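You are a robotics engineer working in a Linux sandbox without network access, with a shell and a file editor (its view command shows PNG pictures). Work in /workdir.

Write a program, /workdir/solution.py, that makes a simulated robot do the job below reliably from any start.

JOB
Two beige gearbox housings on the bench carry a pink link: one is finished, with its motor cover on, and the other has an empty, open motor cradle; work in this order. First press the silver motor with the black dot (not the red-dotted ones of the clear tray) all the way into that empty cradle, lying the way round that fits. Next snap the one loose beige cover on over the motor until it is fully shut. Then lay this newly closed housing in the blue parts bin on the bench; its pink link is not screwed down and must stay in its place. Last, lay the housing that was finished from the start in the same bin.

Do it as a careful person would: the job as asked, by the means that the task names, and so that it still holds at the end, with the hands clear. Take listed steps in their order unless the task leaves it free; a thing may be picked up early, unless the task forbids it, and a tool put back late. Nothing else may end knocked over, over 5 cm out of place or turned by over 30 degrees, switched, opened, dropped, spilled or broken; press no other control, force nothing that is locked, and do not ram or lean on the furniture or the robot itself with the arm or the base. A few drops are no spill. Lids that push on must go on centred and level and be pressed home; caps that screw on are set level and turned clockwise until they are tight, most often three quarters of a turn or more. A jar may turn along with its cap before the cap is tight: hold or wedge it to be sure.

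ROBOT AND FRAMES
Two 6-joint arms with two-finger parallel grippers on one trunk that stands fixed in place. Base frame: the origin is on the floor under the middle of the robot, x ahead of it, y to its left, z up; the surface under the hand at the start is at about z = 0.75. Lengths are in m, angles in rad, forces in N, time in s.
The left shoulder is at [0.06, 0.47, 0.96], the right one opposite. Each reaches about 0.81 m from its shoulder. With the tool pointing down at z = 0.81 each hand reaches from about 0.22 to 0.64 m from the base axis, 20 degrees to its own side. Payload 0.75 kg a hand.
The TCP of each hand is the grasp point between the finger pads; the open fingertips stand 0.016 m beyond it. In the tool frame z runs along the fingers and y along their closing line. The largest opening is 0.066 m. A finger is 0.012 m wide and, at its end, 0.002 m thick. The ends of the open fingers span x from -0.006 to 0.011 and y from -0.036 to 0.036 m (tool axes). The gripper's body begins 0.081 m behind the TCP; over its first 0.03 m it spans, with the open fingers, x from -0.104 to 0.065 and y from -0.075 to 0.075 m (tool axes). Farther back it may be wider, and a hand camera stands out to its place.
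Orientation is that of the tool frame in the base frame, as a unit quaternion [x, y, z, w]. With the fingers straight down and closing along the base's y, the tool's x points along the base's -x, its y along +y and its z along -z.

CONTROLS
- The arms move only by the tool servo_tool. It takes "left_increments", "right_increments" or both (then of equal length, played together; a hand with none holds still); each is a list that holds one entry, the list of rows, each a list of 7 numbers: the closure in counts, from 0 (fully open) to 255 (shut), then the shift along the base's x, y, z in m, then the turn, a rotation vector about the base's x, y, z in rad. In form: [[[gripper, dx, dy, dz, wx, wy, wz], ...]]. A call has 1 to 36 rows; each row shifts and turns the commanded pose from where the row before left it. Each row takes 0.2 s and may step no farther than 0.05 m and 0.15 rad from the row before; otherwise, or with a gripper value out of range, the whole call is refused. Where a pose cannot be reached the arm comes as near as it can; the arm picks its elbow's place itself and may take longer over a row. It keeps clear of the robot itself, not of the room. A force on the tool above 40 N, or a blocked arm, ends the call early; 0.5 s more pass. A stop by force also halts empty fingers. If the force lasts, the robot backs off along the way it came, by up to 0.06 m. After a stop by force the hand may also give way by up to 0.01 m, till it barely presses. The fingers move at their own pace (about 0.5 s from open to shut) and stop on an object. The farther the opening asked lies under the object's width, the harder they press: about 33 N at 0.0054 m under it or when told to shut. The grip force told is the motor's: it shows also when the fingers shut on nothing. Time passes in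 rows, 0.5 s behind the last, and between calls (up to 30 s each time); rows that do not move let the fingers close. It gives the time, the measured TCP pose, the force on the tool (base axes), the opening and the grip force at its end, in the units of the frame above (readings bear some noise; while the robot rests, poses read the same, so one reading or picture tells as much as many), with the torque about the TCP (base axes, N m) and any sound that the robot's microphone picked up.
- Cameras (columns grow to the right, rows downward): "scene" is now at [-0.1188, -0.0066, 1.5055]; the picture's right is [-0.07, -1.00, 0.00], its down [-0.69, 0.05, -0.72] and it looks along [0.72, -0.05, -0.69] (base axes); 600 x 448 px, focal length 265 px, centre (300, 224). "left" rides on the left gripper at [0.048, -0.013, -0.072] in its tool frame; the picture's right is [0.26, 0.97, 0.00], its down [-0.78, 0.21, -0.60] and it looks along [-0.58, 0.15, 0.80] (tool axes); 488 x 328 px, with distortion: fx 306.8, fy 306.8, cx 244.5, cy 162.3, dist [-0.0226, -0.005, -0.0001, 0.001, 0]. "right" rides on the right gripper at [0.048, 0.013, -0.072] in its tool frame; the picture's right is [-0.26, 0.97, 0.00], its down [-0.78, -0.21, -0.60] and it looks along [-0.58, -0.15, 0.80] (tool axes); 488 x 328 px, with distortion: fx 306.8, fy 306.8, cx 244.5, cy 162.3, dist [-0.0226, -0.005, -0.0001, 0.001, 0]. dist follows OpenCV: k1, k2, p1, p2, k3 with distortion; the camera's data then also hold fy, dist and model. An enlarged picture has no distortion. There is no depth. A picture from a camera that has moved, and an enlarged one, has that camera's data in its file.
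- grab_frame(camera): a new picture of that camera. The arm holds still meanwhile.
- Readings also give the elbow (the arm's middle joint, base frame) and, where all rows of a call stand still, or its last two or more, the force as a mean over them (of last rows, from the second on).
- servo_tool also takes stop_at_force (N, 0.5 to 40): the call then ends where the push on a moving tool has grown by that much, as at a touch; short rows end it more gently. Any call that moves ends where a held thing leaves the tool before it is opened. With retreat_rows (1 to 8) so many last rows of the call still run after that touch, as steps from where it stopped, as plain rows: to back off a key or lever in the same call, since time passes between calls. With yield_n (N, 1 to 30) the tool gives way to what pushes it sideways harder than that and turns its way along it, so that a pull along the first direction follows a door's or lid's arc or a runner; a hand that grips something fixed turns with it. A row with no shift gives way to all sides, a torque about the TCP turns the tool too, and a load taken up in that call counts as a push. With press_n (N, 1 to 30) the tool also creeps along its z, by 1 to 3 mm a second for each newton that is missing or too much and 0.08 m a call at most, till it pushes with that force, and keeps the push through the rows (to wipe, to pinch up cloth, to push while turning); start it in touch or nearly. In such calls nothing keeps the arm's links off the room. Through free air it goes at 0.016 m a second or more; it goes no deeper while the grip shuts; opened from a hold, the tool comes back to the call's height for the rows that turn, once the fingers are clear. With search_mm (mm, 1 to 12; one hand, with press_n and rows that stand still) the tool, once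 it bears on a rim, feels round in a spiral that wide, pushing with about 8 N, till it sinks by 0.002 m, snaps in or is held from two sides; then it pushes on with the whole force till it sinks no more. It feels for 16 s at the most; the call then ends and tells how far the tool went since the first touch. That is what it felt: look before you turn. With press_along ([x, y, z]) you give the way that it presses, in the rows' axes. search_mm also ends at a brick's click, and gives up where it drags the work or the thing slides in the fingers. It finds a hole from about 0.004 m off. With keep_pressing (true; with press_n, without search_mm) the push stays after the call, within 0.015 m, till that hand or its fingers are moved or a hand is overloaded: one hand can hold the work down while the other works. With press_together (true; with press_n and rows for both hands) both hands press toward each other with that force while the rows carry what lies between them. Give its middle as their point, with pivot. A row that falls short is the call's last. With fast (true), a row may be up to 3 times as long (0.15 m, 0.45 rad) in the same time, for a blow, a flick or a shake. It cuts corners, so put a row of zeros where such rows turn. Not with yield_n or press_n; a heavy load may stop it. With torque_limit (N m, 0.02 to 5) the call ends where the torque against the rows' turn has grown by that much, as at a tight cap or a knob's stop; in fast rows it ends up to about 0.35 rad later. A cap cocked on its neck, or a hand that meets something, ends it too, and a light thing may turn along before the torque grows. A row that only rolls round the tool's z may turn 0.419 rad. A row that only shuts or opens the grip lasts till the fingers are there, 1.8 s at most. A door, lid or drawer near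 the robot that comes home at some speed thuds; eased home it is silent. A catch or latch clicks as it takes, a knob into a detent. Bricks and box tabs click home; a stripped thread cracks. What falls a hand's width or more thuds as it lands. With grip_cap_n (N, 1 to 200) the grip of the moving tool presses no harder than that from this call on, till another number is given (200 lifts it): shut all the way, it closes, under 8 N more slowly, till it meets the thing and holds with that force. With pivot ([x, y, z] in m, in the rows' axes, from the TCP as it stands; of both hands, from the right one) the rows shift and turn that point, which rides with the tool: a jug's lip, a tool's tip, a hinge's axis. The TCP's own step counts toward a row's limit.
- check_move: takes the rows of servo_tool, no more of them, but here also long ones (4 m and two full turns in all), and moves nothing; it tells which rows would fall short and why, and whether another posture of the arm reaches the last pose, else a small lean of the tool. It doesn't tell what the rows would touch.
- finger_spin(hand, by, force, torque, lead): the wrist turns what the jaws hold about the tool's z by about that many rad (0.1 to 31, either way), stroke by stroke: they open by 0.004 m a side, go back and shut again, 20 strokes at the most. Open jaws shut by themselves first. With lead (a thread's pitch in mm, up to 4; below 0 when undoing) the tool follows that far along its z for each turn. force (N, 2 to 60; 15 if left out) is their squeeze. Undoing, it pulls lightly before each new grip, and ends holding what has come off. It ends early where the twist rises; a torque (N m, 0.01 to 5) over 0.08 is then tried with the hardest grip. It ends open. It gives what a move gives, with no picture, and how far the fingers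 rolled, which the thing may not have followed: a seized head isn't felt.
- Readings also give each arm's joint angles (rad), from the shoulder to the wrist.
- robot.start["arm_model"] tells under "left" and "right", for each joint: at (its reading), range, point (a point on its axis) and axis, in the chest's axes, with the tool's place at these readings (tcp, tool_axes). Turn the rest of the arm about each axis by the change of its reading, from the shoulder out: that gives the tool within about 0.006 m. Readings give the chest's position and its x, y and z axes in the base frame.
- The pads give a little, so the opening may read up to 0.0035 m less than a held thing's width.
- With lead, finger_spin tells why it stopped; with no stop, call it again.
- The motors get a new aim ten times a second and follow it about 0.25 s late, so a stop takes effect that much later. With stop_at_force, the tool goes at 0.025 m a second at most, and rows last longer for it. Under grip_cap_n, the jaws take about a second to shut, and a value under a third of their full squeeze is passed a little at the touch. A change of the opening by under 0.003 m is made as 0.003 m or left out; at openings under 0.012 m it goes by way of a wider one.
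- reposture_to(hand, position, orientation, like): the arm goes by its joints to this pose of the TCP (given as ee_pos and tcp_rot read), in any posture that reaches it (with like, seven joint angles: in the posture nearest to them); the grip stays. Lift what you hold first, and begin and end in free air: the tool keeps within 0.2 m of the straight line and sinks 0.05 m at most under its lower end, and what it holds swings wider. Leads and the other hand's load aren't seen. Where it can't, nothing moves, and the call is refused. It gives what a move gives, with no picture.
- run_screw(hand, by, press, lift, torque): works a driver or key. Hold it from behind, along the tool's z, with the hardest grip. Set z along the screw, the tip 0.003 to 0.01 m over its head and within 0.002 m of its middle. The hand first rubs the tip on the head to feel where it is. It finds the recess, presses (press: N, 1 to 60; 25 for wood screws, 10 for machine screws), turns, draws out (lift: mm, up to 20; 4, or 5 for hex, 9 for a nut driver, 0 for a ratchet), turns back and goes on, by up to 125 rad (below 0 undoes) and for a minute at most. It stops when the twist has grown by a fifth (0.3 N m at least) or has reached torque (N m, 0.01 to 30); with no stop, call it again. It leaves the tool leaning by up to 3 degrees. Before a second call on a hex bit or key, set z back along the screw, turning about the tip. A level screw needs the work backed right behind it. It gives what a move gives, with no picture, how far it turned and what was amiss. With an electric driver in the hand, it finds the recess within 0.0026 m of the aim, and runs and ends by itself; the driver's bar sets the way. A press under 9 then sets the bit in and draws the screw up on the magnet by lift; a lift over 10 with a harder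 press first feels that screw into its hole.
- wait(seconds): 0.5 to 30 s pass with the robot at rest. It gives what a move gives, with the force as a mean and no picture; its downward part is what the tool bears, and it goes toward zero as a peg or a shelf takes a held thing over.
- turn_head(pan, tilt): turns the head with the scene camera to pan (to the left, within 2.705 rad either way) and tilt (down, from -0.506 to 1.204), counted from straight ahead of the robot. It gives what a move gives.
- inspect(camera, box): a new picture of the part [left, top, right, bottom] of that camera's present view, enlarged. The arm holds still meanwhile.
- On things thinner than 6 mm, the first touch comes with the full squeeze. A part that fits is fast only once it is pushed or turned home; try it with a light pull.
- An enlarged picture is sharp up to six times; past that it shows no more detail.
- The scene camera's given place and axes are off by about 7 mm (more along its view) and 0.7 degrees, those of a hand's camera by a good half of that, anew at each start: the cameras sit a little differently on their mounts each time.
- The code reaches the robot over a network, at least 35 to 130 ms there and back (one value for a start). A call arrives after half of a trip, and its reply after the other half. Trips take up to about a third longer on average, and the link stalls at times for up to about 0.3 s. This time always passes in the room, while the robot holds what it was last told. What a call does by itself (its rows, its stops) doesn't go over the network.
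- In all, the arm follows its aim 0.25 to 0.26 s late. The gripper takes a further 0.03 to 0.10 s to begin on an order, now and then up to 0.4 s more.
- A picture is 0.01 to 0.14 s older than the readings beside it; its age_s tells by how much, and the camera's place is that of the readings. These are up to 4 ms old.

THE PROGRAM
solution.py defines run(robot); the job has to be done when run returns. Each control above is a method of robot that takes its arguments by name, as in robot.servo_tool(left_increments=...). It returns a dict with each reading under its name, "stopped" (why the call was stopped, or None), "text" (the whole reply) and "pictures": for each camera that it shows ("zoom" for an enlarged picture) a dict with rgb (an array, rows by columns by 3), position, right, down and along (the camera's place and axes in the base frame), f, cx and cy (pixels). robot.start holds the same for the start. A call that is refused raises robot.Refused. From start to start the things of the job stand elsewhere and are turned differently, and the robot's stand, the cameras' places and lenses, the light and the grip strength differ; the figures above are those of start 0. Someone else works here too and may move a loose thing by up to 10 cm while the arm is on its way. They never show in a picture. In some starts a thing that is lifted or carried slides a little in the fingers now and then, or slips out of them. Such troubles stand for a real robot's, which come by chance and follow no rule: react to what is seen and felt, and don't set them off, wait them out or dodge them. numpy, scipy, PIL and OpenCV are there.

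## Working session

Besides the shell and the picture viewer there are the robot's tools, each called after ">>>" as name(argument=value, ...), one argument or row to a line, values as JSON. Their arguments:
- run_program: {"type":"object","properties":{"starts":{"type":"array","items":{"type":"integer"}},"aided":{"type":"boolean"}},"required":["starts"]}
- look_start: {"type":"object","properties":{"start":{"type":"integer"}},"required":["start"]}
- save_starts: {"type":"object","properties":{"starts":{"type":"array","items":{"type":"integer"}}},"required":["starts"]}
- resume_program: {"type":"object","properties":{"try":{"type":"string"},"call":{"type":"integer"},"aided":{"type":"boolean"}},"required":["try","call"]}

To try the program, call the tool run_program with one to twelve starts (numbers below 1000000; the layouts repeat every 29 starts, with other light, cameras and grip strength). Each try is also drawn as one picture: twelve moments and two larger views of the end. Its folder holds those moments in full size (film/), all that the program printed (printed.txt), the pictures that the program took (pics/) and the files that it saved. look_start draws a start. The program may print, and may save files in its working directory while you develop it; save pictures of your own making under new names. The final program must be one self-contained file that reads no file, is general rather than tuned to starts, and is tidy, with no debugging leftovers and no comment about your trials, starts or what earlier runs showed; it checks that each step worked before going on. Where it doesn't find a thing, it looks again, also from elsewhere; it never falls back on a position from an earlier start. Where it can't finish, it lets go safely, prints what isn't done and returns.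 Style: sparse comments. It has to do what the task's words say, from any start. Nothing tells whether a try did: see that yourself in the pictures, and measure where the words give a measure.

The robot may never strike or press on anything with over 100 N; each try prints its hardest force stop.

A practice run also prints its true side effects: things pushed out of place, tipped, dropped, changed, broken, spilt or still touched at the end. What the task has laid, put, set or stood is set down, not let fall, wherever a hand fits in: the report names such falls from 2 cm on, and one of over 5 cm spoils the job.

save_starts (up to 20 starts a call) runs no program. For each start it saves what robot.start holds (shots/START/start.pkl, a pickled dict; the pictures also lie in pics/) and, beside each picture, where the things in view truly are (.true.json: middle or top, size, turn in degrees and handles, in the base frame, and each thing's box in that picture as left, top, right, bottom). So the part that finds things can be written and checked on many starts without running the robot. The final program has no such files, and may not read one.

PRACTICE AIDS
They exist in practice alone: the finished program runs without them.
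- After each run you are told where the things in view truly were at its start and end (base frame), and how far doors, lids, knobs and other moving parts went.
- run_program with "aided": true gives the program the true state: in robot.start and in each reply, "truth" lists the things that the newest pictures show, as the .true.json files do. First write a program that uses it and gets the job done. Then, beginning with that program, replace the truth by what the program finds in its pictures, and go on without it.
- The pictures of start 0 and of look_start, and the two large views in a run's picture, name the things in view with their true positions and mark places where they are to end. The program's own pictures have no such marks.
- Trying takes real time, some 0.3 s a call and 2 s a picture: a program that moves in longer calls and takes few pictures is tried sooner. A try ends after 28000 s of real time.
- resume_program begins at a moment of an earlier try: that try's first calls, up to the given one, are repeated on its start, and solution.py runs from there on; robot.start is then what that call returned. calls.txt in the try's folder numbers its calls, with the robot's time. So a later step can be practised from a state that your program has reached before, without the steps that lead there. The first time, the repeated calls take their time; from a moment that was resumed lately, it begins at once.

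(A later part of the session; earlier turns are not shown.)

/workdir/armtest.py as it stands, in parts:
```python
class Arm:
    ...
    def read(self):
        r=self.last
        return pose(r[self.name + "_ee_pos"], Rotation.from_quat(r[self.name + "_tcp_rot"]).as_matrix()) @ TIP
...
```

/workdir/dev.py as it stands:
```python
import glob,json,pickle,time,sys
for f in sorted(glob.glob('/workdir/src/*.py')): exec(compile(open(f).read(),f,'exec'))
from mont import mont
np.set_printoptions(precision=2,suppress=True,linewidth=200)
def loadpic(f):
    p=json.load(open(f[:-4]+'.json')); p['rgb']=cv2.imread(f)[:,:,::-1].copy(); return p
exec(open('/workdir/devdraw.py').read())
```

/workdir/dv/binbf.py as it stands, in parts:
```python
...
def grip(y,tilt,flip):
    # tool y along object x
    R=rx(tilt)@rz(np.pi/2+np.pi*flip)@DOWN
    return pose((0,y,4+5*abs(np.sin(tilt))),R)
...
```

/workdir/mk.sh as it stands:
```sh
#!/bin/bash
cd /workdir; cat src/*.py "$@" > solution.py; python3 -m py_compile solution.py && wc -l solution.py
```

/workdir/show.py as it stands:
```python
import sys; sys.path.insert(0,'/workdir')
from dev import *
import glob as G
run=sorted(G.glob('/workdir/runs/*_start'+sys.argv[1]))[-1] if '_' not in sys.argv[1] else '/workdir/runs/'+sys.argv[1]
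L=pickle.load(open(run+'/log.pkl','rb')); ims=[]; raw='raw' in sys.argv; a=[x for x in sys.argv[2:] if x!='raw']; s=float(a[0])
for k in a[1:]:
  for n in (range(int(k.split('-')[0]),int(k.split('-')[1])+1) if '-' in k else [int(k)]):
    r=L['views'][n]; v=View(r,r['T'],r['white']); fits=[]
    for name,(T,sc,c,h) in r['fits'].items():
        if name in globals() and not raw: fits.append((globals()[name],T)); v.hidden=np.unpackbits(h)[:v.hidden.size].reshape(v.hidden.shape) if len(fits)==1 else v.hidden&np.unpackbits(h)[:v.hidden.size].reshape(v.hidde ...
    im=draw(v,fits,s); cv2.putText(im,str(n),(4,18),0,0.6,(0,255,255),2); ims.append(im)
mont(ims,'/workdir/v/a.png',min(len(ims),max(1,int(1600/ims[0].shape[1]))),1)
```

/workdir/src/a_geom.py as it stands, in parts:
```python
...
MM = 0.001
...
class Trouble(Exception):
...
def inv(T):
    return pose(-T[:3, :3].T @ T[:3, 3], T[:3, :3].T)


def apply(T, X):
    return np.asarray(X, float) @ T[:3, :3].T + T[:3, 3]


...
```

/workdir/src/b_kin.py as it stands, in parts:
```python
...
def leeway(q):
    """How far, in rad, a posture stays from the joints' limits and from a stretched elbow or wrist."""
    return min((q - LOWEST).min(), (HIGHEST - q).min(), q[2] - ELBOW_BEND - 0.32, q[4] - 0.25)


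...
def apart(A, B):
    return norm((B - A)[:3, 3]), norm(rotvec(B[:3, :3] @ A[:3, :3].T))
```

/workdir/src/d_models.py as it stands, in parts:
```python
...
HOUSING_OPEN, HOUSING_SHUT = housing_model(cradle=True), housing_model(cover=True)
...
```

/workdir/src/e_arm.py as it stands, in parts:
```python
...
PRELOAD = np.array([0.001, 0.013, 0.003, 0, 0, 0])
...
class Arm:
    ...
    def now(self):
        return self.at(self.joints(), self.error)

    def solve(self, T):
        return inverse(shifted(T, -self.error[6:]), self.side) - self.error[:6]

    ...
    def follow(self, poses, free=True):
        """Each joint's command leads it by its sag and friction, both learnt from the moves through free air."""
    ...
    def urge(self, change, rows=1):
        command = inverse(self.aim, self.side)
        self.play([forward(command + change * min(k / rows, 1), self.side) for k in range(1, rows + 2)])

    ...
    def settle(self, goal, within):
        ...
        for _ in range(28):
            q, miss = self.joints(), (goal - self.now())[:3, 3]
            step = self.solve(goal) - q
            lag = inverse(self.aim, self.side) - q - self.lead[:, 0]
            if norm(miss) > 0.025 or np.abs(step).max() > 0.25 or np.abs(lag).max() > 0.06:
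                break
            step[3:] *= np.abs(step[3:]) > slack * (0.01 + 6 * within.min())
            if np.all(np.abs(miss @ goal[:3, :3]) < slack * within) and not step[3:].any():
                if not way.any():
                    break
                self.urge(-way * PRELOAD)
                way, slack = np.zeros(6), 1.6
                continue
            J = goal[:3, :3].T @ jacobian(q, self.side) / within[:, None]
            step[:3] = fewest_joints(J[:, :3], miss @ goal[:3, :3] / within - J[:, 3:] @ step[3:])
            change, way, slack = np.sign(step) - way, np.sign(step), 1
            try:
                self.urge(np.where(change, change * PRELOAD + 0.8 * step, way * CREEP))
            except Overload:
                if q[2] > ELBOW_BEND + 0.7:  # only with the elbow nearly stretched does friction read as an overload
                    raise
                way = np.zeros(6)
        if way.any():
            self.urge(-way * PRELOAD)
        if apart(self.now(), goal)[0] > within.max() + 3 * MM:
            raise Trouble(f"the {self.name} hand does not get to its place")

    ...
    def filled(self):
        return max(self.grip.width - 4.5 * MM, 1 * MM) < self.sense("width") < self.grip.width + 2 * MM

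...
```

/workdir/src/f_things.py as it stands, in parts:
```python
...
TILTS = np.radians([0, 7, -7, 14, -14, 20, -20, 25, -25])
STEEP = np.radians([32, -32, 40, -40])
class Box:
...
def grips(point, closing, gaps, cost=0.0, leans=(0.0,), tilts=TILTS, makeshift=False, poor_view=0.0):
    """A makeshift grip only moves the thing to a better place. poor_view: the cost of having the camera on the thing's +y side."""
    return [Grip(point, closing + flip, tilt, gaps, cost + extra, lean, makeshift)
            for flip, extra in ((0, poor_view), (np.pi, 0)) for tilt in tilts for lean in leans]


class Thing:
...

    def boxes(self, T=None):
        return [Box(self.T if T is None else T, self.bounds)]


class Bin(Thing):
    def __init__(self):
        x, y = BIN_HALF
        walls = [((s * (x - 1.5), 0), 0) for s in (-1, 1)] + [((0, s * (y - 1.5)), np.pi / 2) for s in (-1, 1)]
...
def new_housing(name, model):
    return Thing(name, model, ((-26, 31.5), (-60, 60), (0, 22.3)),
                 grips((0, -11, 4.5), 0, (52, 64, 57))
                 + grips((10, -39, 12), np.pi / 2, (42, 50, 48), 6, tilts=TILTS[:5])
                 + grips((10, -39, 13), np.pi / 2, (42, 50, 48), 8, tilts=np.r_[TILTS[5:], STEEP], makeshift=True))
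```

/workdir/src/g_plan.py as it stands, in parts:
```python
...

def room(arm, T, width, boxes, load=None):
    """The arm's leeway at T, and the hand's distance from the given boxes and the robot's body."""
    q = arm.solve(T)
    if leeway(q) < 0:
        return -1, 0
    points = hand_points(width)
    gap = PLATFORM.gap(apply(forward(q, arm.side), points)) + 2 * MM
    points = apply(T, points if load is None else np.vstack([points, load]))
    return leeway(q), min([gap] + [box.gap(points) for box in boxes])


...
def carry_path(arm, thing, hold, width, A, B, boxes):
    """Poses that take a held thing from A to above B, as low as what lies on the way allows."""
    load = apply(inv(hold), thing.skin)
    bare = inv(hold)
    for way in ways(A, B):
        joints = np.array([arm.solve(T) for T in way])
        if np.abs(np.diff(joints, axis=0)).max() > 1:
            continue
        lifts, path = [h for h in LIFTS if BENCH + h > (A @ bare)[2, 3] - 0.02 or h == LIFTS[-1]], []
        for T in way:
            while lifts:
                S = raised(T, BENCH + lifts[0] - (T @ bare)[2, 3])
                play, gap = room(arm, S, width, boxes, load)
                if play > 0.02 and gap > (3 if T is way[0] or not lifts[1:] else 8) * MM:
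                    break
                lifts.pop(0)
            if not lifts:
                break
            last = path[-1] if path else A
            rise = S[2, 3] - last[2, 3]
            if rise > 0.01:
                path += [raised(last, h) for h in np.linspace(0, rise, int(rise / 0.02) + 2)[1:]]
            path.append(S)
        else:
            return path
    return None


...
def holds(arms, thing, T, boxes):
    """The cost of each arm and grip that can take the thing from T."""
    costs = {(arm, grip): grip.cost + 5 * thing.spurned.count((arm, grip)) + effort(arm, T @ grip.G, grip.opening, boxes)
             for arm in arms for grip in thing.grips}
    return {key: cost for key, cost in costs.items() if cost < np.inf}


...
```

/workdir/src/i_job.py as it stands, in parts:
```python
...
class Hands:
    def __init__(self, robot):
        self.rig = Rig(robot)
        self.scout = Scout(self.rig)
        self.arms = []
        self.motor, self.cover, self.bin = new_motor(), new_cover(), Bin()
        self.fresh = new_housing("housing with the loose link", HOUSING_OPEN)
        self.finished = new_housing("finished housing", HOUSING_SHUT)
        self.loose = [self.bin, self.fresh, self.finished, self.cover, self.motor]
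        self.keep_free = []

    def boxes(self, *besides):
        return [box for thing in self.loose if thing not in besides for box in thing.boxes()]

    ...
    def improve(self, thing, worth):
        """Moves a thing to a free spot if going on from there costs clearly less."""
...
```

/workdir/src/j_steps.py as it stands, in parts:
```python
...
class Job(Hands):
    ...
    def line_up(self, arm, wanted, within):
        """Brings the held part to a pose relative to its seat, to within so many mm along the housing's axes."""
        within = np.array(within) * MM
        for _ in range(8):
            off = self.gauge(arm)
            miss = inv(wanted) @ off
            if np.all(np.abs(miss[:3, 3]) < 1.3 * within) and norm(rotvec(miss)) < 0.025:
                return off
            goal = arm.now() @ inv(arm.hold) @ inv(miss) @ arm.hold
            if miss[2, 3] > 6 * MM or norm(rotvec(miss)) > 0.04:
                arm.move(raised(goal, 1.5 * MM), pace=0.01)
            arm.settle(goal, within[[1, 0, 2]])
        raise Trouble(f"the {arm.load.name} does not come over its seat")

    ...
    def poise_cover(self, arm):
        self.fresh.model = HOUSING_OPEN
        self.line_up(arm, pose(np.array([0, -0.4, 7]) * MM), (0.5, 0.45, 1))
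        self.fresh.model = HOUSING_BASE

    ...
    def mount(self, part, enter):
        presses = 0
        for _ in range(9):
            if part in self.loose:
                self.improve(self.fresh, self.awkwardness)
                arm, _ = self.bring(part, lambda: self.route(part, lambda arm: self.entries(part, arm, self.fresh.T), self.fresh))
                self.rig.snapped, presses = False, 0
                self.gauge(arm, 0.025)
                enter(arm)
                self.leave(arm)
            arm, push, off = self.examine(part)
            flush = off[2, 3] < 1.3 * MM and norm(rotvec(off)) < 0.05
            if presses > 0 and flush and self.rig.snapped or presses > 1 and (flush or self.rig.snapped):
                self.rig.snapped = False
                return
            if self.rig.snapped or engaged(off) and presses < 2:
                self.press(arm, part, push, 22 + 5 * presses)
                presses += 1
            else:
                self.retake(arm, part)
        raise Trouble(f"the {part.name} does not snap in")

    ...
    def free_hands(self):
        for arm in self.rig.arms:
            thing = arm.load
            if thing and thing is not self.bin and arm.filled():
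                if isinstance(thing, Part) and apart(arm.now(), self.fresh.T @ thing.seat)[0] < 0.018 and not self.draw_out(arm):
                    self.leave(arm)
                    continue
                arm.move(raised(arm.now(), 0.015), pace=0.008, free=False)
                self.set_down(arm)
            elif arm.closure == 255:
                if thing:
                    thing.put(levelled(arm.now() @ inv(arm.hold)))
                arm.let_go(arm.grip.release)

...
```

View /workdir/v/a.png

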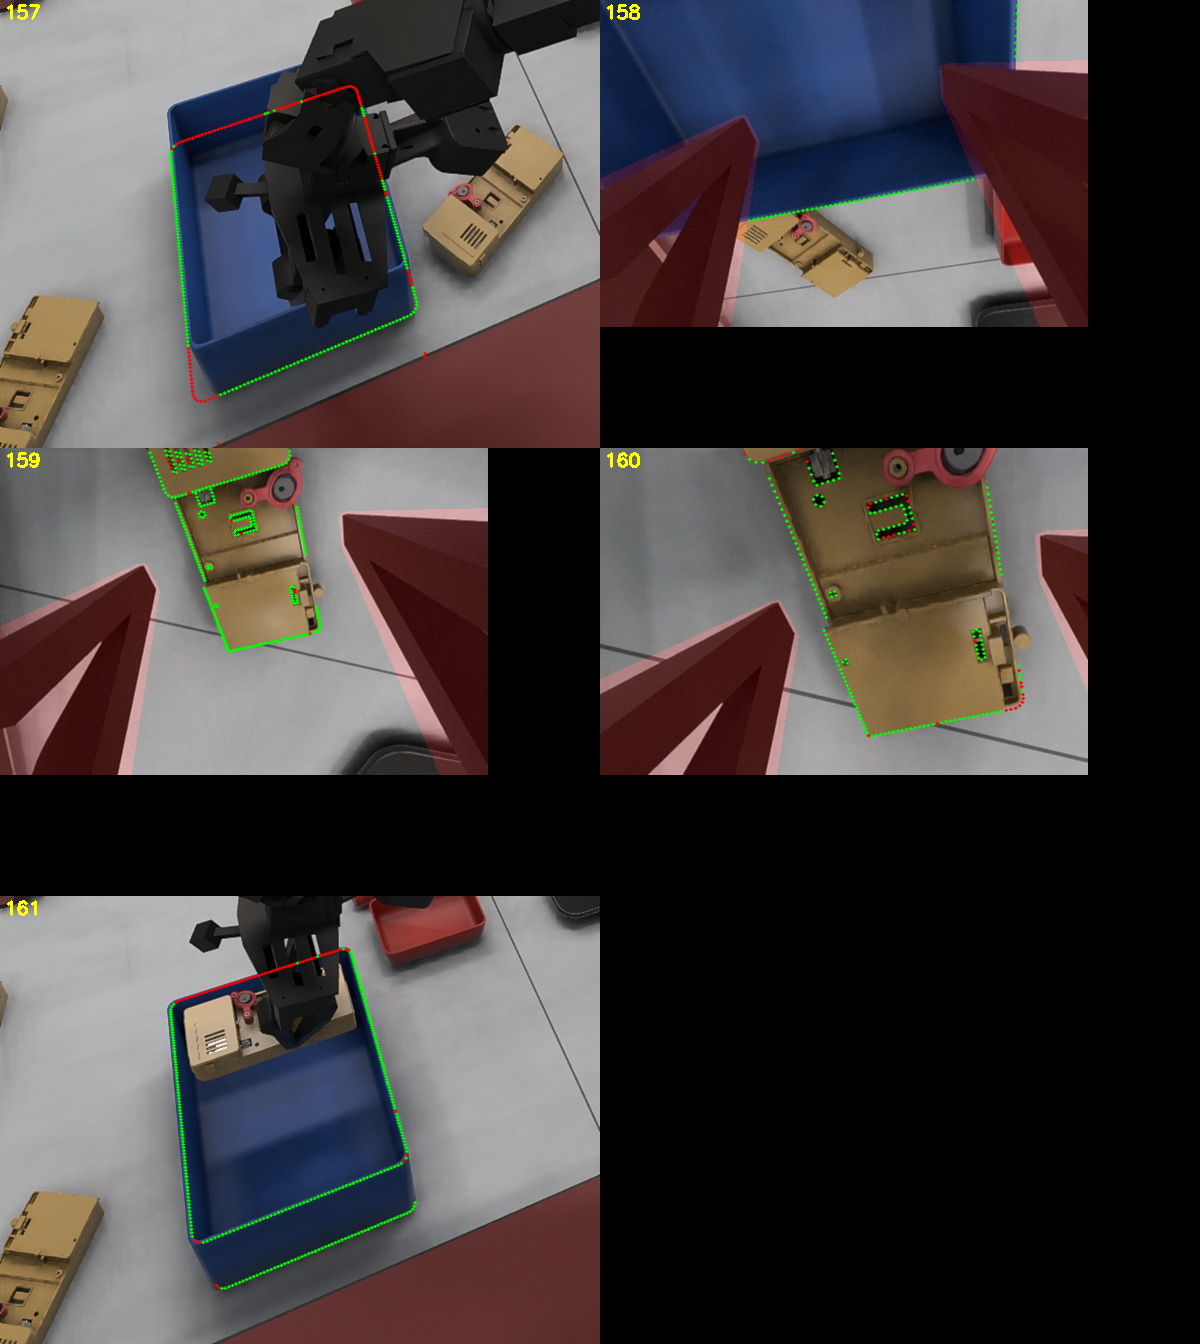

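```bash
cd /workdir && for f in runs/03[3-9]*/log.txt; do grep -A1 " take cover" $f | grep " feel" | sed -E 's/.* feel //; s/ v[0-9]+.*//; s/ +/ /g' | tr '\n' ';' ; echo " ${f:5:12}"; done | grep "\[" | cut -c1-200
python3 - <<'E'
def sub(f,a,b):
    s=open(f).read(); assert s.count(a)==1,(f,a,s.count(a)); open(f,'w').write(s.replace(a,b))
j='src/j_steps.py'; i='src/i_job.py'; g='src/g_plan.py'; f='src/f_things.py'; e='src/e_arm.py'
sub(f,'''    return Thing(name, model, ((-26, 31.5), (-60, 60), (0, 22.3)),
                 grips((0, -11, 4.5), 0, (52, 64, 57))
                 + grips((10, -39, 12), np.pi / 2, (42, 50, 48), 6, tilts=TILTS[:5])
                 + grips((10, -39, 13), np.pi / 2, (42, 50, 48), 8, tilts=np.r_[TILTS[5:], STEEP], makeshift=True))''',
'''    by_gearbox = [g for tilt in np.r_[TILTS, STEEP] for g in grips(
        (10, -39, 13.5 + 5 * abs(np.sin(tilt))), np.pi / 2, (41, 50, 48), 6, tilts=[tilt], makeshift=abs(tilt) > 0.3)]
    return Thing(name, model, ((-26, 31.5), (-60, 60), (0, 22.3)), grips((0, -11, 4.5), 0, (52, 64, 57)) + by_gearbox)''')
sub(f,'''    def boxes(self, T=None):
        return [Box(self.T if T is None else T, self.bounds)]
''','''    def boxes(self, T=None):
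        return [Box(self.T if T is None else T, self.bounds)]

    def distrust(self, arm, grip):
        """The added cost of a grip that is like those that have failed."""
        return sum(max(0, 5 - 6 * apart(other.G, grip.G)[1]) for hand, other in self.spurned if hand is arm)
''')
sub(g,'''grip.cost + 5 * thing.spurned.count((arm, grip)) + effort''','''grip.cost + thing.distrust(arm, grip) + effort''')
sub(g,'''    if leeway(q) < 0:
        return -1, 0''','''    if leeway(q) < least:
        return -1, 0''')
sub(g,'''def room(arm, T, width, boxes, load=None):''','''def room(arm, T, width, boxes, load=None, least=0.0):''')
sub(g,'''    load = apply(inv(hold), thing.skin)
    bare = inv(hold)
''','''    bare = inv(hold)
    load, least = apply(bare, thing.skin), min(0.02, leeway(arm.solve(A)) - 0.08)
''')
sub(g,'''room(arm, S, width, boxes, load)
                if play > 0.02 and''','''room(arm, S, width, boxes, load, least)
                if play > least and''')
sub(j,'''            if miss[2, 3] > 6 * MM or''','''            if leeway(arm.solve(goal)) < -0.02:
                raise Trouble(f"the {arm.load.name} sits in the fingers so that its seat is out of reach")
            if miss[2, 3] > 6 * MM or''')
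sub(j,'''        self.fresh.model = HOUSING_OPEN
        self.line_up(arm, pose''','''        self.line_up(arm, pose''')
sub(j,'''            if part in self.loose:
                self.improve(''','''            if part in self.loose:
                self.fresh.model = HOUSING_OPEN
                self.improve(''')
sub(j,'''            if thing and thing is not self.bin and arm.filled():
''','''            if thing and (arm, arm.grip) not in thing.spurned:
                thing.spurned.append((arm, arm.grip))
            if thing and thing is not self.bin and arm.filled():
''')
sub(e,'''                if not way.any():
                    break
                self.urge(-way * PRELOAD)''','''                if not way.any():
                    return
                self.urge(-way * PRELOAD)''')
sub(e,'''        if way.any():
            self.urge(-way * PRELOAD)
        if apart(''','''        self.follow([self.now()], free=False)
        if apart(''')
E
grep -n "def settle" -A32 src/e_arm.py | tail -34
```

```text
[ 0.2 -0.75 0.31] [-0.76 -0.03 -0.12];[0.24 0.19 1.49] [ 0.78 0.08 -0.27]; 033_start60/
[ 0.28 -0.66 -0.24] [-0.31 0.63 0.28];[0.07 0.23 0.79] [ 0.75 0.01 -0.19]; 033_start62/
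[-0.06 -0.92 0.01] [-0.39 0.33 0.02];[-0.02 0.23 0.61] [ 0.04 -1.12 0.09]; 033_start64/
[ 0.2 -0.49 -0.11] [-0.41 0.21 -0.11];[-0.03 0.78 -0.64] [-0.71 -0.72 0.12]; 035_start58/
[ 0.17 -0.32 -0.19] [-0.5 -0.52 0.04];[-0.1 -0.08 -0.37] [ 0.02 -0.43 0.03]; 035_start59/
[ 0.21 -0.13 2.53] [3.45 0.2 0.22]; 035_start67/
[ 0.38 -0.62 0.25] [-0.76 0.56 0.26];[-0.17 -1.14 1.95] [-0.89 -0.65 -0.05]; 035_start68/
[ 0.12 -0.19 0.24] [-0.23 0.18 0.09];[-0.12 -0.1 0.43] [-0.7 -0.54 0.31]; 037_start69/
[ 1.42 -0.61 -2.33] [-2.96 0.16 -0.07];[-0.03 -0.46 1.31] [-0.19 0.21 0.48]; 037_start70/
[ 0.08 0.24 -0.44] [-0.89 -0.59 -0.06];[-0.02 0.58 -0.54] [ 0.19 -0.06 0.3 ]; 037_start71/
[ 0.18 -0.5 0.11] [-0.54 0.16 0.37];[ 0.11 0.33 -0.51] [-1.45 0.54 0.11]; 037_start73/
[ 0.13 0.09 -0.01] [-0.68 0.08 -0.31];[-0.08 0.1 -1.13] [ 0.09 -0.02 0.13]; 038_start74/
[ 0.2 -0.87 0.34] [-0.42 -0.03 0.32];[0. 0.02 0.3 ] [ 1.02 -0. 0.11]; 038_start75/
[0.06 0.82 4.01] [ 4.26 0.44 -0.14];[-0.04 -0.48 -0.94] [2.19 0.38 0.05]; 038_start76/
[0.28 0.29 0.3 ] [-0.32 0.39 0.08];[-0.08 -0.52 -0.07] [-1.5 -0.09 0.48]; 038_start77/
[-0.02 -0.31 -0.75] [ 0.32 -0.2 -0.27]; 038_start78/
[0.24 0.46 2.09] [3.7 0.14 0.25];[ 0. 0.8 -1.18] [ 0.09 -0.35 -0.06];[-0. 0.88 1.9 ] [ 3.12 -0.41 0.19];[ 0.02 -0.48 1.3 ] [ 3.75 -0.22 0.29]; 038_start80/
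[ 0.16 -0.88 5.97] [8.15 0.08 0.19];[0.08 0.05 3.12] [3.94 0.64 0. ]; 039_start81/
[0.16 0.33 0.18] [-0.4 0.35 0.17];[-0.03 -0.39 0.77] [-0.1 -0.24 -0.22];[-0. -0.68 -0.05] [-0.75 -0.63 -0.17];[0.01 0.48 0. ] [-0.48 -1.03 0.3 ];[-0. 0.46 -0.04] [-0.87 -0.73 -0.24]; 039_start82/
145:    def settle(self, goal, within):
146-        """Creeps to within the given distances along the goal's axes: a joint that is off is urged till it gives."""
147-        within = np.broadcast_to(within, 3)
148-        way, slack = np.zeros(6), 1
149-        for _ in range(28):
150-            q, miss = self.joints(), (goal - self.now())[:3, 3]
151-            step = self.solve(goal) - q
152-            lag = inverse(self.aim, self.side) - q - self.lead[:, 0]
153-            if norm(miss) > 0.025 or np.abs(step).max() > 0.25 or np.abs(lag).max() > 0.06:
154-                break
155-            step[3:] *= np.abs(step[3:]) > slack * (0.01 + 6 * within.min())
156-            if np.all(np.abs(miss @ goal[:3, :3]) < slack * within) and not step[3:].any():
157-                if not way.any():
158-                    return
159-                self.urge(-way * PRELOAD)
160-                way, slack = np.zeros(6), 1.6
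161-                continue
162-            J = goal[:3, :3].T @ jacobian(q, self.side) / within[:, None]
163-            step[:3] = fewest_joints(J[:, :3], miss @ goal[:3, :3] / within - J[:, 3:] @ step[3:])
164-            change, way, slack = np.sign(step) - way, np.sign(step), 1
165-            try:
166-                self.urge(np.where(change, change * PRELOAD + 0.8 * step, way * CREEP))
167-            except Overload:
168-                if q[2] > ELBOW_BEND + 0.7:  # only with the elbow nearly stretched does friction read as an overload
169-                    raise
170-                way = np.zeros(6)
171-        self.follow([self.now()], free=False)
172-        if apart(self.now(), goal)[0] > within.max() + 3 * MM:
173-            raise Trouble(f"the {self.name} hand does not get to its place")
174-
175-    def bear_on(self, goal, force):
176-        """Aims at goal, and beyond it by as much as the joints give under a downward force."""
177-        q = self.solve(goal)
```

```bash
cd /workdir && ./mk.sh dbg.py
```

```text
1964 solution.py
```

>>> run_program(
  starts=[81,83,84,85,86,87],
)

```text
start 81: the program ran to its end; ended at 530 s after 353 calls; force stops 0; side effects: none; picture: runs/040_start81/film.png
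truly, at the start (base frame, m): black-dotted motor middle [0.308, -0.014, 0.757], turned 116.0 degrees; motor cradle of the housing with a loose link top [0.228, -0.159, 0.752], turned 75.0 degrees; housing with a loose link middle [0.267, -0.153, 0.761], turned 75.0 degrees; pin bin top [0.52, -0.01, 0.754], turned 90.0 degrees; closed motor housing middle [0.236, 0.203, 0.761], turned 11.0 degrees; motor cover middle [0.37, 0.1, 0.756], turned 90.0 degrees; motor cover middle [0.226, 0.243, 0.767], turned 11.0 degrees; reject dish middle [0.49, -0.165, 0.762], turned 90.0 degrees; pin bin middle [0.52, -0.01, 0.787], turned 90.0 degrees; bare housing middle [0.511, 0.246, 0.761], turned 81.0 degrees; marker pen middle [0.56, -0.17, 0.759], turned 102.0 degrees; parts scale middle [0.545, -0.37, 0.759], turned 90.0 degrees
truly, at the end (base frame, m): black-dotted motor middle [0.544, 0.028, 0.763], turned 0.0 degrees; motor cradle of the housing with a loose link top [0.544, 0.028, 0.756], turned 0.0 degrees; housing with a loose link middle [0.56, -0.008, 0.765], turned 0.0 degrees; pin bin top [0.52, -0.005, 0.754], turned 90.0 degrees; closed motor housing middle [0.483, -0.001, 0.765], turned 180.0 degrees; bare housing middle [0.509, 0.498, 0.761], turned 94.0 degrees; bare housing middle [0.514, 0.565, 0.761], turned 87.0 degrees; parts scale middle [0.545, -0.37, 0.759], turned 90.0 degrees; screw tray middle [0.565, 0.375, 0.758], turned 93.0 degrees; ink pad middle [0.525, -0.625, 0.758], turned 90.0 degrees; rubber stamp middle [0.6, -0.52, 0.789], turned -180.0 degrees; bare housing middle [0.511, 0.246, 0.761], turned 81.0 degrees; parts scale tare button middle [0.631, -0.315, 0.769], slid to -0.0 (shut 0.0, open 0.002); reject dish middle [0.49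, -0.165, 0.762], turned 90.0 degrees; grease tin middle [0.68, 0.57, 0.76], turned 90.0 degrees; screwdriver power supply middle [0.53, 0.79, 0.78], turned 90.0 degrees
truly, parts that move: parts scale tare button slides from 0 (shut) to 2 (open) mm: -0 at the start, -0 to -0 on the way, -0 at the end

start 83: the program ran to its end; ended at 1203 s after 764 calls; force stops 0; side effects: none; picture: runs/040_start83/film.png
truly, at the start (base frame, m): black-dotted motor middle [0.456, -0.066, 0.757], turned -118.0 degrees; motor cradle of the housing with a loose link top [0.299, -0.116, 0.752], turned 58.0 degrees; housing with a loose link middle [0.338, -0.122, 0.761], turned 58.0 degrees; pin bin top [0.62, -0.11, 0.754], turned 90.0 degrees; closed motor housing middle [0.398, 0.066, 0.761], turned -11.0 degrees; motor cover middle [0.403, 0.107, 0.767], turned -11.0 degrees; washer-head screw middle [0.404, 0.08, 0.766], turned -11.0 degrees; toy motor middle [0.389, 0.104, 0.759], turned -11.0 degrees; crank link middle [0.414, 0.079, 0.767], turned -11.0 degrees; motor cover middle [0.47, 0.0, 0.756], turned 90.0 degrees; reject dish middle [0.59, -0.265, 0.762], turned 90.0 degrees; pin bin middle [0.62, -0.11, 0.787], turned 90.0 degrees; marker pen middle [0.66, -0.27, 0.759], turned 102.0 degrees; bare housing middle [0.611, 0.146, 0.761], turned 81.0 degrees; parts scale middle [0.645, -0.47, 0.759], turned 90.0 degrees
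truly, at the end (base frame, m): black-dotted motor middle [0.456, -0.066, 0.757], turned -118.0 degrees; motor cradle of the housing with a loose link top [0.299, -0.116, 0.752], turned 58.0 degrees; housing with a loose link middle [0.338, -0.122, 0.761], turned 58.0 degrees; pin bin top [0.62, -0.11, 0.754], turned 90.0 degrees; closed motor housing middle [0.398, 0.066, 0.761], turned -11.0 degrees; bare housing middle [0.614, 0.465, 0.761], turned 87.0 degrees; bare housing middle [0.609, 0.398, 0.761], turned 94.0 degrees; parts scale middle [0.645, -0.47, 0.759], turned 90.0 degrees; reject dish middle [0.59, -0.265, 0.762], turned 90.0 degrees; motor cover middle [0.403, 0.107, 0.767], turned -11.0 degrees; toy motor middle [0.389, 0.104, 0.759], turned -11.0 degrees; screwdriver power supply middle [0.63, 0.69, 0.78], turned 90.0 degrees; washer-head screw middle [0.404, 0.08, 0.766], turned -11.0 degrees; crank link middle [0.414, 0.079, 0.767], turned -11.0 degrees; marker pen middle [0.66, -0.27, 0.759], turned 102.0 degrees; screw tray middle [0.665, 0.275, 0.758], turned 93.0 degrees
truly, parts that move: supply switch slides from 0 (shut) to 9 (open) mm: 9 at the start, 9 to 9 on the way, 9 at the end

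start 84: the program ran to its end; ended at 482 s after 318 calls; force stops 0; side effects: none; picture: runs/040_start84/film.png
truly, at the start (base frame, m): black-dotted motor middle [0.442, 0.004, 0.757], turned -68.0 degrees; motor cradle of the housing with a loose link top [0.325, -0.132, 0.752], turned 99.0 degrees; housing with a loose link middle [0.358, -0.111, 0.761], turned 99.0 degrees; pin bin top [0.574, 0.083, 0.754], turned 168.0 degrees; closed motor housing middle [0.318, 0.217, 0.761], turned -135.0 degrees; motor cover middle [0.349, 0.19, 0.767], turned -135.0 degrees; toy motor middle [0.354, 0.203, 0.759], turned -135.0 degrees; motor cover middle [0.42, 0.15, 0.756], turned 90.0 degrees; crank link middle [0.339, -0.1, 0.767], turned 99.0 degrees; bare housing middle [0.561, 0.296, 0.761], turned 81.0 degrees; pin bin middle [0.574, 0.083, 0.787], turned 168.0 degrees; reject dish middle [0.54, -0.115, 0.762], turned 90.0 degrees; screw tray middle [0.615, 0.425, 0.758], turned 93.0 degrees
truly, at the end (base frame, m): black-dotted motor middle [0.537, 0.107, 0.763], turned 79.0 degrees; motor cradle of the housing with a loose link top [0.537, 0.107, 0.756], turned 78.0 degrees; housing with a loose link middle [0.575, 0.115, 0.765], turned 78.0 degrees; pin bin top [0.572, 0.079, 0.754], turned 168.0 degrees; closed motor housing middle [0.559, 0.042, 0.765], turned -102.0 degrees; bare housing middle [0.559, 0.547, 0.761], turned 94.0 degrees; bare housing middle [0.564, 0.615, 0.761], turned 87.0 degrees; ink pad middle [0.575, -0.575, 0.758], turned 90.0 degrees; parts scale middle [0.595, -0.32, 0.759], turned 90.0 degrees; bare housing middle [0.561, 0.296, 0.761], turned 81.0 degrees; screw tray middle [0.615, 0.425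, 0.758], turned 93.0 degrees; rubber stamp middle [0.65, -0.47, 0.789], turned -180.0 degrees
truly, parts that move: parts scale tare button slides from 0 (shut) to 2 (open) mm: -0 at the start, -0 to -0 on the way, -0 at the end

start 85: the program ran to its end; ended at 473 s after 315 calls; force stops 0; side effects: none; picture: runs/040_start85/film.png
truly, at the start (base frame, m): black-dotted motor middle [0.367, -0.021, 0.757], turned -44.0 degrees; motor cradle of the housing with a loose link top [0.412, -0.203, 0.752], turned -140.0 degrees; housing with a loose link middle [0.377, -0.185, 0.761], turned -140.0 degrees; pin bin top [0.563, 0.077, 0.754], turned -91.0 degrees; closed motor housing middle [0.4, 0.321, 0.761], turned 95.0 degrees; crank link middle [0.377, -0.207, 0.767], turned -140.0 degrees; reject dish middle [0.54, -0.115, 0.762], turned 90.0 degrees; motor cover middle [0.42, 0.15, 0.756], turned 90.0 degrees; motor cover middle [0.359, 0.315, 0.767], turned 95.0 degrees; toy motor middle [0.365, 0.302, 0.759], turned 95.0 degrees; marker pen middle [0.61, -0.12, 0.759], turned 102.0 degrees; crank link middle [0.382, 0.333, 0.767], turned 95.0 degrees; parts scale middle [0.595, -0.32, 0.759], turned 90.0 degrees; pin bin middle [0.563, 0.077, 0.787], turned -91.0 degrees; parts scale tare button middle [0.681, -0.265, 0.769], slid to -0.0 (shut 0.0, open 0.002); bare housing middle [0.561, 0.296, 0.761], turned 81.0 degrees
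truly, at the end (base frame, m): black-dotted motor middle [0.54, 0.036, 0.763], turned 178.0 degrees; motor cradle of the housing with a loose link top [0.54, 0.036, 0.756], turned 178.0 degrees; housing with a loose link middle [0.525, 0.072, 0.765], turned 178.0 degrees; pin bin top [0.562, 0.072, 0.754], turned -91.0 degrees; closed motor housing middle [0.597, 0.074, 0.765], turned 179.0 degrees; bare housing middle [0.559, 0.548, 0.761], turned 94.0 degrees; bare housing middle [0.564, 0.615, 0.761], turned 87.0 degrees; ink pad middle [0.575, -0.575, 0.758], turned 90.0 degrees; bare housing middle [0.561, 0.296, 0.761], turned 81.0 degrees; screw tray middle [0.615, 0.425, 0.758], turned 93.0 degrees; parts scale middle [0.595, -0.32, 0.759], turned 90.0 degrees; rubber stamp middle [0.65, -0.47, 0.789], turned -180.0 degrees
truly, parts that move: parts scale tare button slides from 0 (shut) to 2 (open) mm: -0 at the start, -0 to -0 on the way, -0 at the end

start 86: the program ran to its end; ended at 769 s after 493 calls; force stops 0; side effects: none; picture: runs/040_start86/film.png
truly, at the start (base frame, m): black-dotted motor middle [0.379, 0.014, 0.757], turned -3.0 degrees; motor cradle of the housing with a loose link top [0.323, -0.085, 0.752], turned -67.0 degrees; housing with a loose link middle [0.296, -0.113, 0.761], turned -67.0 degrees; pin bin top [0.57, -0.06, 0.754], turned 90.0 degrees; closed motor housing middle [0.319, 0.054, 0.761], turned -2.0 degrees; motor cover middle [0.317, 0.095, 0.767], turned -2.0 degrees; washer-head screw middle [0.323, 0.069, 0.766], turned -2.0 degrees; crank link middle [0.333, 0.07, 0.767], turned -2.0 degrees; toy motor middle [0.304, 0.09, 0.759], turned -2.0 degrees; reject dish middle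 [0.54, -0.215, 0.762], turned 90.0 degrees; motor cover middle [0.42, 0.05, 0.756], turned 90.0 degrees; pin bin middle [0.57, -0.06, 0.787], turned 90.0 degrees; marker pen middle [0.61, -0.22, 0.759], turned 102.0 degrees; bare housing middle [0.561, 0.196, 0.761], turned 81.0 degrees; parts scale middle [0.595, -0.42, 0.759], turned 90.0 degrees; parts scale tare button middle [0.681, -0.365, 0.769], slid to -0.0 (shut 0.0, open 0.002)
truly, at the end (base frame, m): black-dotted motor middle [0.551, -0.096, 0.763], turned -180.0 degrees; motor cradle of the housing with a loose link top [0.551, -0.096, 0.756], turned 180.0 degrees; housing with a loose link middle [0.535, -0.06, 0.765], turned 180.0 degrees; pin bin top [0.571, -0.058, 0.754], turned 90.0 degrees; closed motor housing middle [0.611, -0.057, 0.765], turned -1.0 degrees; bare housing middle [0.559, 0.447, 0.761], turned 94.0 degrees; bare housing middle [0.564, 0.515, 0.761], turned 87.0 degrees; parts scale middle [0.595, -0.42, 0.759], turned 90.0 degrees; screw tray middle [0.615, 0.325, 0.758], turned 93.0 degrees; reject dish middle [0.54, -0.215, 0.762], turned 90.0 degrees; rubber stamp middle [0.65, -0.57, 0.789], turned -180.0 degrees; ink pad middle [0.575, -0.675, 0.758], turned 90.0 degrees; bare housing middle [0.561, 0.196, 0.761], turned 81.0 degrees; screwdriver power supply middle [0.58, 0.74, 0.78], turned 90.0 degrees; marker pen middle [0.61, -0.22, 0.759], turned 102.0 degrees
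truly, parts that move: parts scale tare button slides from 0 (shut) to 2 (open) mm: -0 at the start, -0 to -0 on the way, -0 at the end

start 87: the program ran to its end; ended at 483 s after 316 calls; force stops 0; side effects: none; picture: runs/040_start87/film.png
truly, at the start (base frame, m): black-dotted motor middle [0.434, -0.024, 0.757], turned -151.0 degrees; motor cradle of the housing with a loose link top [0.306, -0.168, 0.752], turned 120.0 degrees; housing with a loose link middle [0.33, -0.137, 0.761], turned 120.0 degrees; pin bin top [0.619, 0.084, 0.754], turned -8.0 degrees; closed motor housing middle [0.34, 0.121, 0.761], turned 122.0 degrees; washer-head screw middle [0.325, 0.115, 0.766], turned 122.0 degrees; crank link middle [0.319, 0.124, 0.767], turned 122.0 degrees; motor cover middle [0.306, 0.096, 0.767], turned 122.0 degrees; toy motor middle [0.318, 0.088, 0.759], turned 122.0 degrees; motor cover middle [0.47, 0.1, 0.756], turned 90.0 degrees; reject dish middle [0.59, -0.165, 0.762], turned 90.0 degrees; pin bin middle [0.619, 0.084, 0.787], turned -8.0 degrees; bare housing middle [0.611, 0.246, 0.761], turned 81.0 degrees; marker pen middle [0.66, -0.17, 0.759], turned 102.0 degrees; parts scale middle [0.645, -0.37, 0.759], turned 90.0 degrees
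truly, at the end (base frame, m): black-dotted motor middle [0.646, 0.05, 0.763], turned -99.0 degrees; motor cradle of the housing with a loose link top [0.646, 0.05, 0.756], turned -99.0 degrees; housing with a loose link middle [0.608, 0.041, 0.765], turned -99.0 degrees; pin bin top [0.616, 0.079, 0.754], turned -9.0 degrees; closed motor housing middle [0.621, 0.112, 0.765], turned 81.0 degrees; bare housing middle [0.609, 0.498, 0.761], turned 94.0 degrees; bare housing middle [0.614, 0.565, 0.761], turned 87.0 degrees; parts scale middle [0.645, -0.37, 0.759], turned 90.0 degrees; ink pad middle [0.625, -0.625, 0.758], turned 90.0 degrees; screw tray middle [0.665, 0.375, 0.758], turned 93.0 degrees; bare housing middle [0.611, 0.246, 0.761], turned 81.0 degrees; rubber stamp middle [0.7, -0.52, 0.789], turned -180.0 degrees; reject dish middle [0.59, -0.165, 0.762], turned 90.0 degrees
```

```bash
cd /workdir && python3 sm.py 81 83 84 85 86 87 | cut -c1-1500
```

```text
== 81 530 s: 86:T-hou Lr 128:T-mot g(1.2 -0. 8.8 y-0.8) out g(0.7 0.5 5.8 y-0.2) tips(15.1 23.9 765.6) rel(0.0227 765.5) ex-m(-0.1 0.4 0.6 p0.2 0.97/211) <snap> ex-m(-0. 0.2 -0.3 p0. 0.96/253) 214:T-cov Ll 252:T-cov ex-c(0.6 -0.2 -0.7 p0.5 0.94/78) <snap> ex-c(0. 0. -0.7 p0.4 0.96/70) 333:T-fin Ll 398:T-blu slide 422:T-hou Lr 474:T-fin Ll 515:T-blu slide
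== 83 1202 s: 
  1202.7 Not done: find the parts; press the motor into the cradle; snap the cover on; lay the newly c
== 84 481 s: 107:T-mot g(-1.1 0.4 7.4 y0.3) out g(-1.1 0.2 6.5 y0.1) tips(15.8 25.6 766.5) rel(0.0227 766.5) ex-m(0. -0. 0.8 p-0.1 0.97/221) <snap> ex-m(0.1 0.3 -0.7 p-0.1 0.94/272) 216:T-cov Ll 245:T-cov ex-c(-0.6 -0.1 -0.8 p0.2 1.00/86) <snap> ex-c(-0. 0.2 -0.9 p0. 0.99/87) 321:T-blu slide 367:T-hou Lr 402:T-hou Ll 434:T-fin Ll 466:T-blu slide
== 85 472 s: 94:T-mot g(-1.1 0.1 6. y-0.5) tips(13.1 25.9 763.9) rel(0.0228 764.0) ex-m(0. -0. 0.8 p0.3 0.99/209) <snap> ex-m(0. -0.1 -0.1 p-0.1 0.97/256) 171:T-cov Ll 223:T-cov ex-c(0.1 -1.2 -1.1 p-0. 1.00/87) <snap> ex-c(0. 0.2 -1.3 p-0.1 1.00/84) 307:T-blu slide 354:T-hou Lr 413:T-fin Ll 456:T-blu slide
== 86 768 s: 
  155 sight TROUBLE the motor is not where it was v41 MOTOR 0.37/266 252:T-mot g(2.2 0.4 7.2 y-1.1) out g(1.8 0.8 6.4 y-0.7) tips(14.0 23.2 764.4) rel(0.0227 764.8) ex-m(-0.1 0.1 1. p0.2 0.92/223) <snap> ex-m(0. 0.2 -0.2 p0.5 0.91/249) 
  347 take TROUBLE the fingers missed the cover v83 COVER 0.92/313 441:T-cov Lr 473:T-cov 
  476 sight TROUBLE FRESH is not where it was v114 COVER 0.67/272 tips 0.85/271 HOUSING_OPEN 0.36/39 Lr 515:T-cov ex-c(0.1 -0.2 -0.1 p-1.3 0.95/193) <snap> ex-c(0.1 -0.3 -0.4 p-1.4 0.92/207) 597:T-blu slide 625:T-hou Lr 682:T-fin Ll 716:T-fin Lr 754:T-blu slide
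== 87 483 s: 129:T-mot g(-0.4 -1.1 8.4 y-0.2) g(-0.2 0.3 6.7 y0.8) tips(14.9 24.8 765.1) rel(0.0224 765.0) ex-m(0.1 0.1 0.3 p0.1 0.96/293) <snap> ex-m(0.1 0. -0.9 p0. 0.94/318) 201:T-cov Ll 239:T-cov ex-c(0.2 -0.8 -0.2 p0.5 1.00/84) <snap> ex-c(-0.1 -0. -0.4 p0.5 1.00/75) 317:T-blu slide 350:T-hou Lr 385:T-hou Ll 421:T-fin Ll 466:T-blu slide
```

View /workdir/v/a.png

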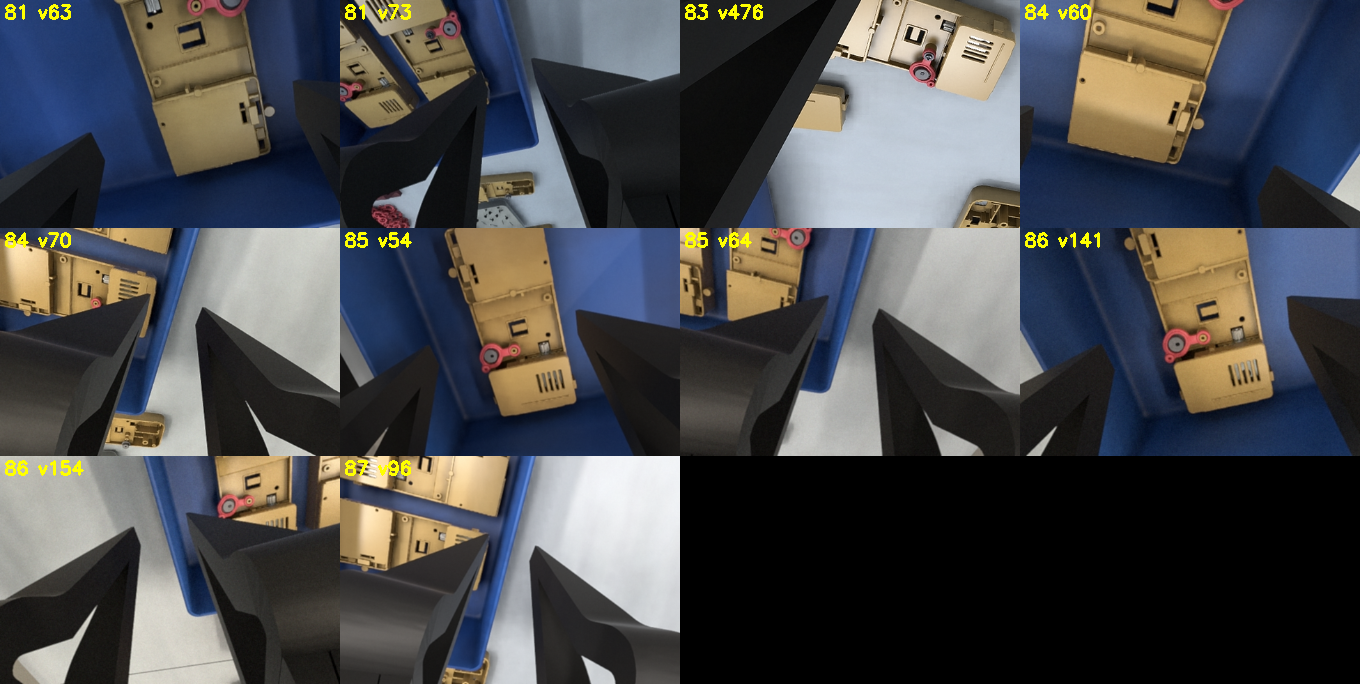

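```bash
cd /workdir && head -32 runs/040_start83/log.txt | cut -c1-170 | sed 's/housing with the loose link/FRESH/'; python3 show.py 83 1 3-11
```

```text
   9.8 identify blue bin True (624.0 -121.9 750.0 | 89.9 t0.0) v6 BIN 0.75/338 
   9.8 identify FRESH True (339.7 -136.5 750.0 | 58.1 t0.0) v7 HOUSING_OPEN 0.92/530 HOUSING_SHUT 0.58/512 
   9.8 identify finished housing True (397.2 54.4 750.0 | -10.7 t0.0) v8 HOUSING_SHUT 0.90/515 HOUSING_OPEN 0.53/533 
   9.8 identify cover False  v9 COVER 0.38/327 
   9.8 identify motor True (462.2 -79.7 750.0 | -116.6 t0.0) v11 MOTOR 0.87/280 
  16.1 identify cover False  v14 COVER 0.39/327 
  18.5 identify cover False  v17 COVER 0.42/327 
  25.6 identify cover False  v19 COVER 0.33/200 
  28.9 identify cover False  v21 COVER 0.54/125 
  41.0 identify cover False  v22  
  43.6 identify cover False  v23  
  53.0 identify cover False  v24  
  55.4 identify cover False  v26 COVER 0.52/89 
  64.5 identify cover False  v27  
  66.8 identify cover False  v29 COVER 0.70/102 
  72.1 the cover is not to be seen
  73.5 identify blue bin True (624.2 -121.8 750.0 | 90.1 t0.0) v32 BIN 0.80/338 
  73.5 identify FRESH True (339.8 -136.5 750.0 | 58.1 t0.0) v33 HOUSING_OPEN 0.91/530 HOUSING_SHUT 0.57/512 
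  73.5 identify finished housing True (397.2 54.5 750.0 | -10.7 t0.0) v34 HOUSING_SHUT 0.92/515 HOUSING_OPEN 0.54/533 
  73.5 identify motor True (462.4 -79.7 750.0 | -117.5 t0.0) v35 MOTOR 0.86/284 
  73.5 identify cover False  v36 COVER 0.40/327 
  79.2 identify cover False  v39 COVER 0.40/357 
  81.7 identify cover False  v42 COVER 0.40/327 
  88.8 identify cover False  v44 COVER 0.36/186 
  92.0 identify cover False  v46 COVER 0.59/119 
 104.0 identify cover False  v47  
 106.5 identify cover False  v48  
 115.9 identify cover False  v49  
 118.2 identify cover False  v51 COVER 0.48/91 
 127.3 identify cover False  v52  
 129.9 identify cover False  v54 COVER 0.70/103 
 135.2 recover DONE cpu 8.2
```

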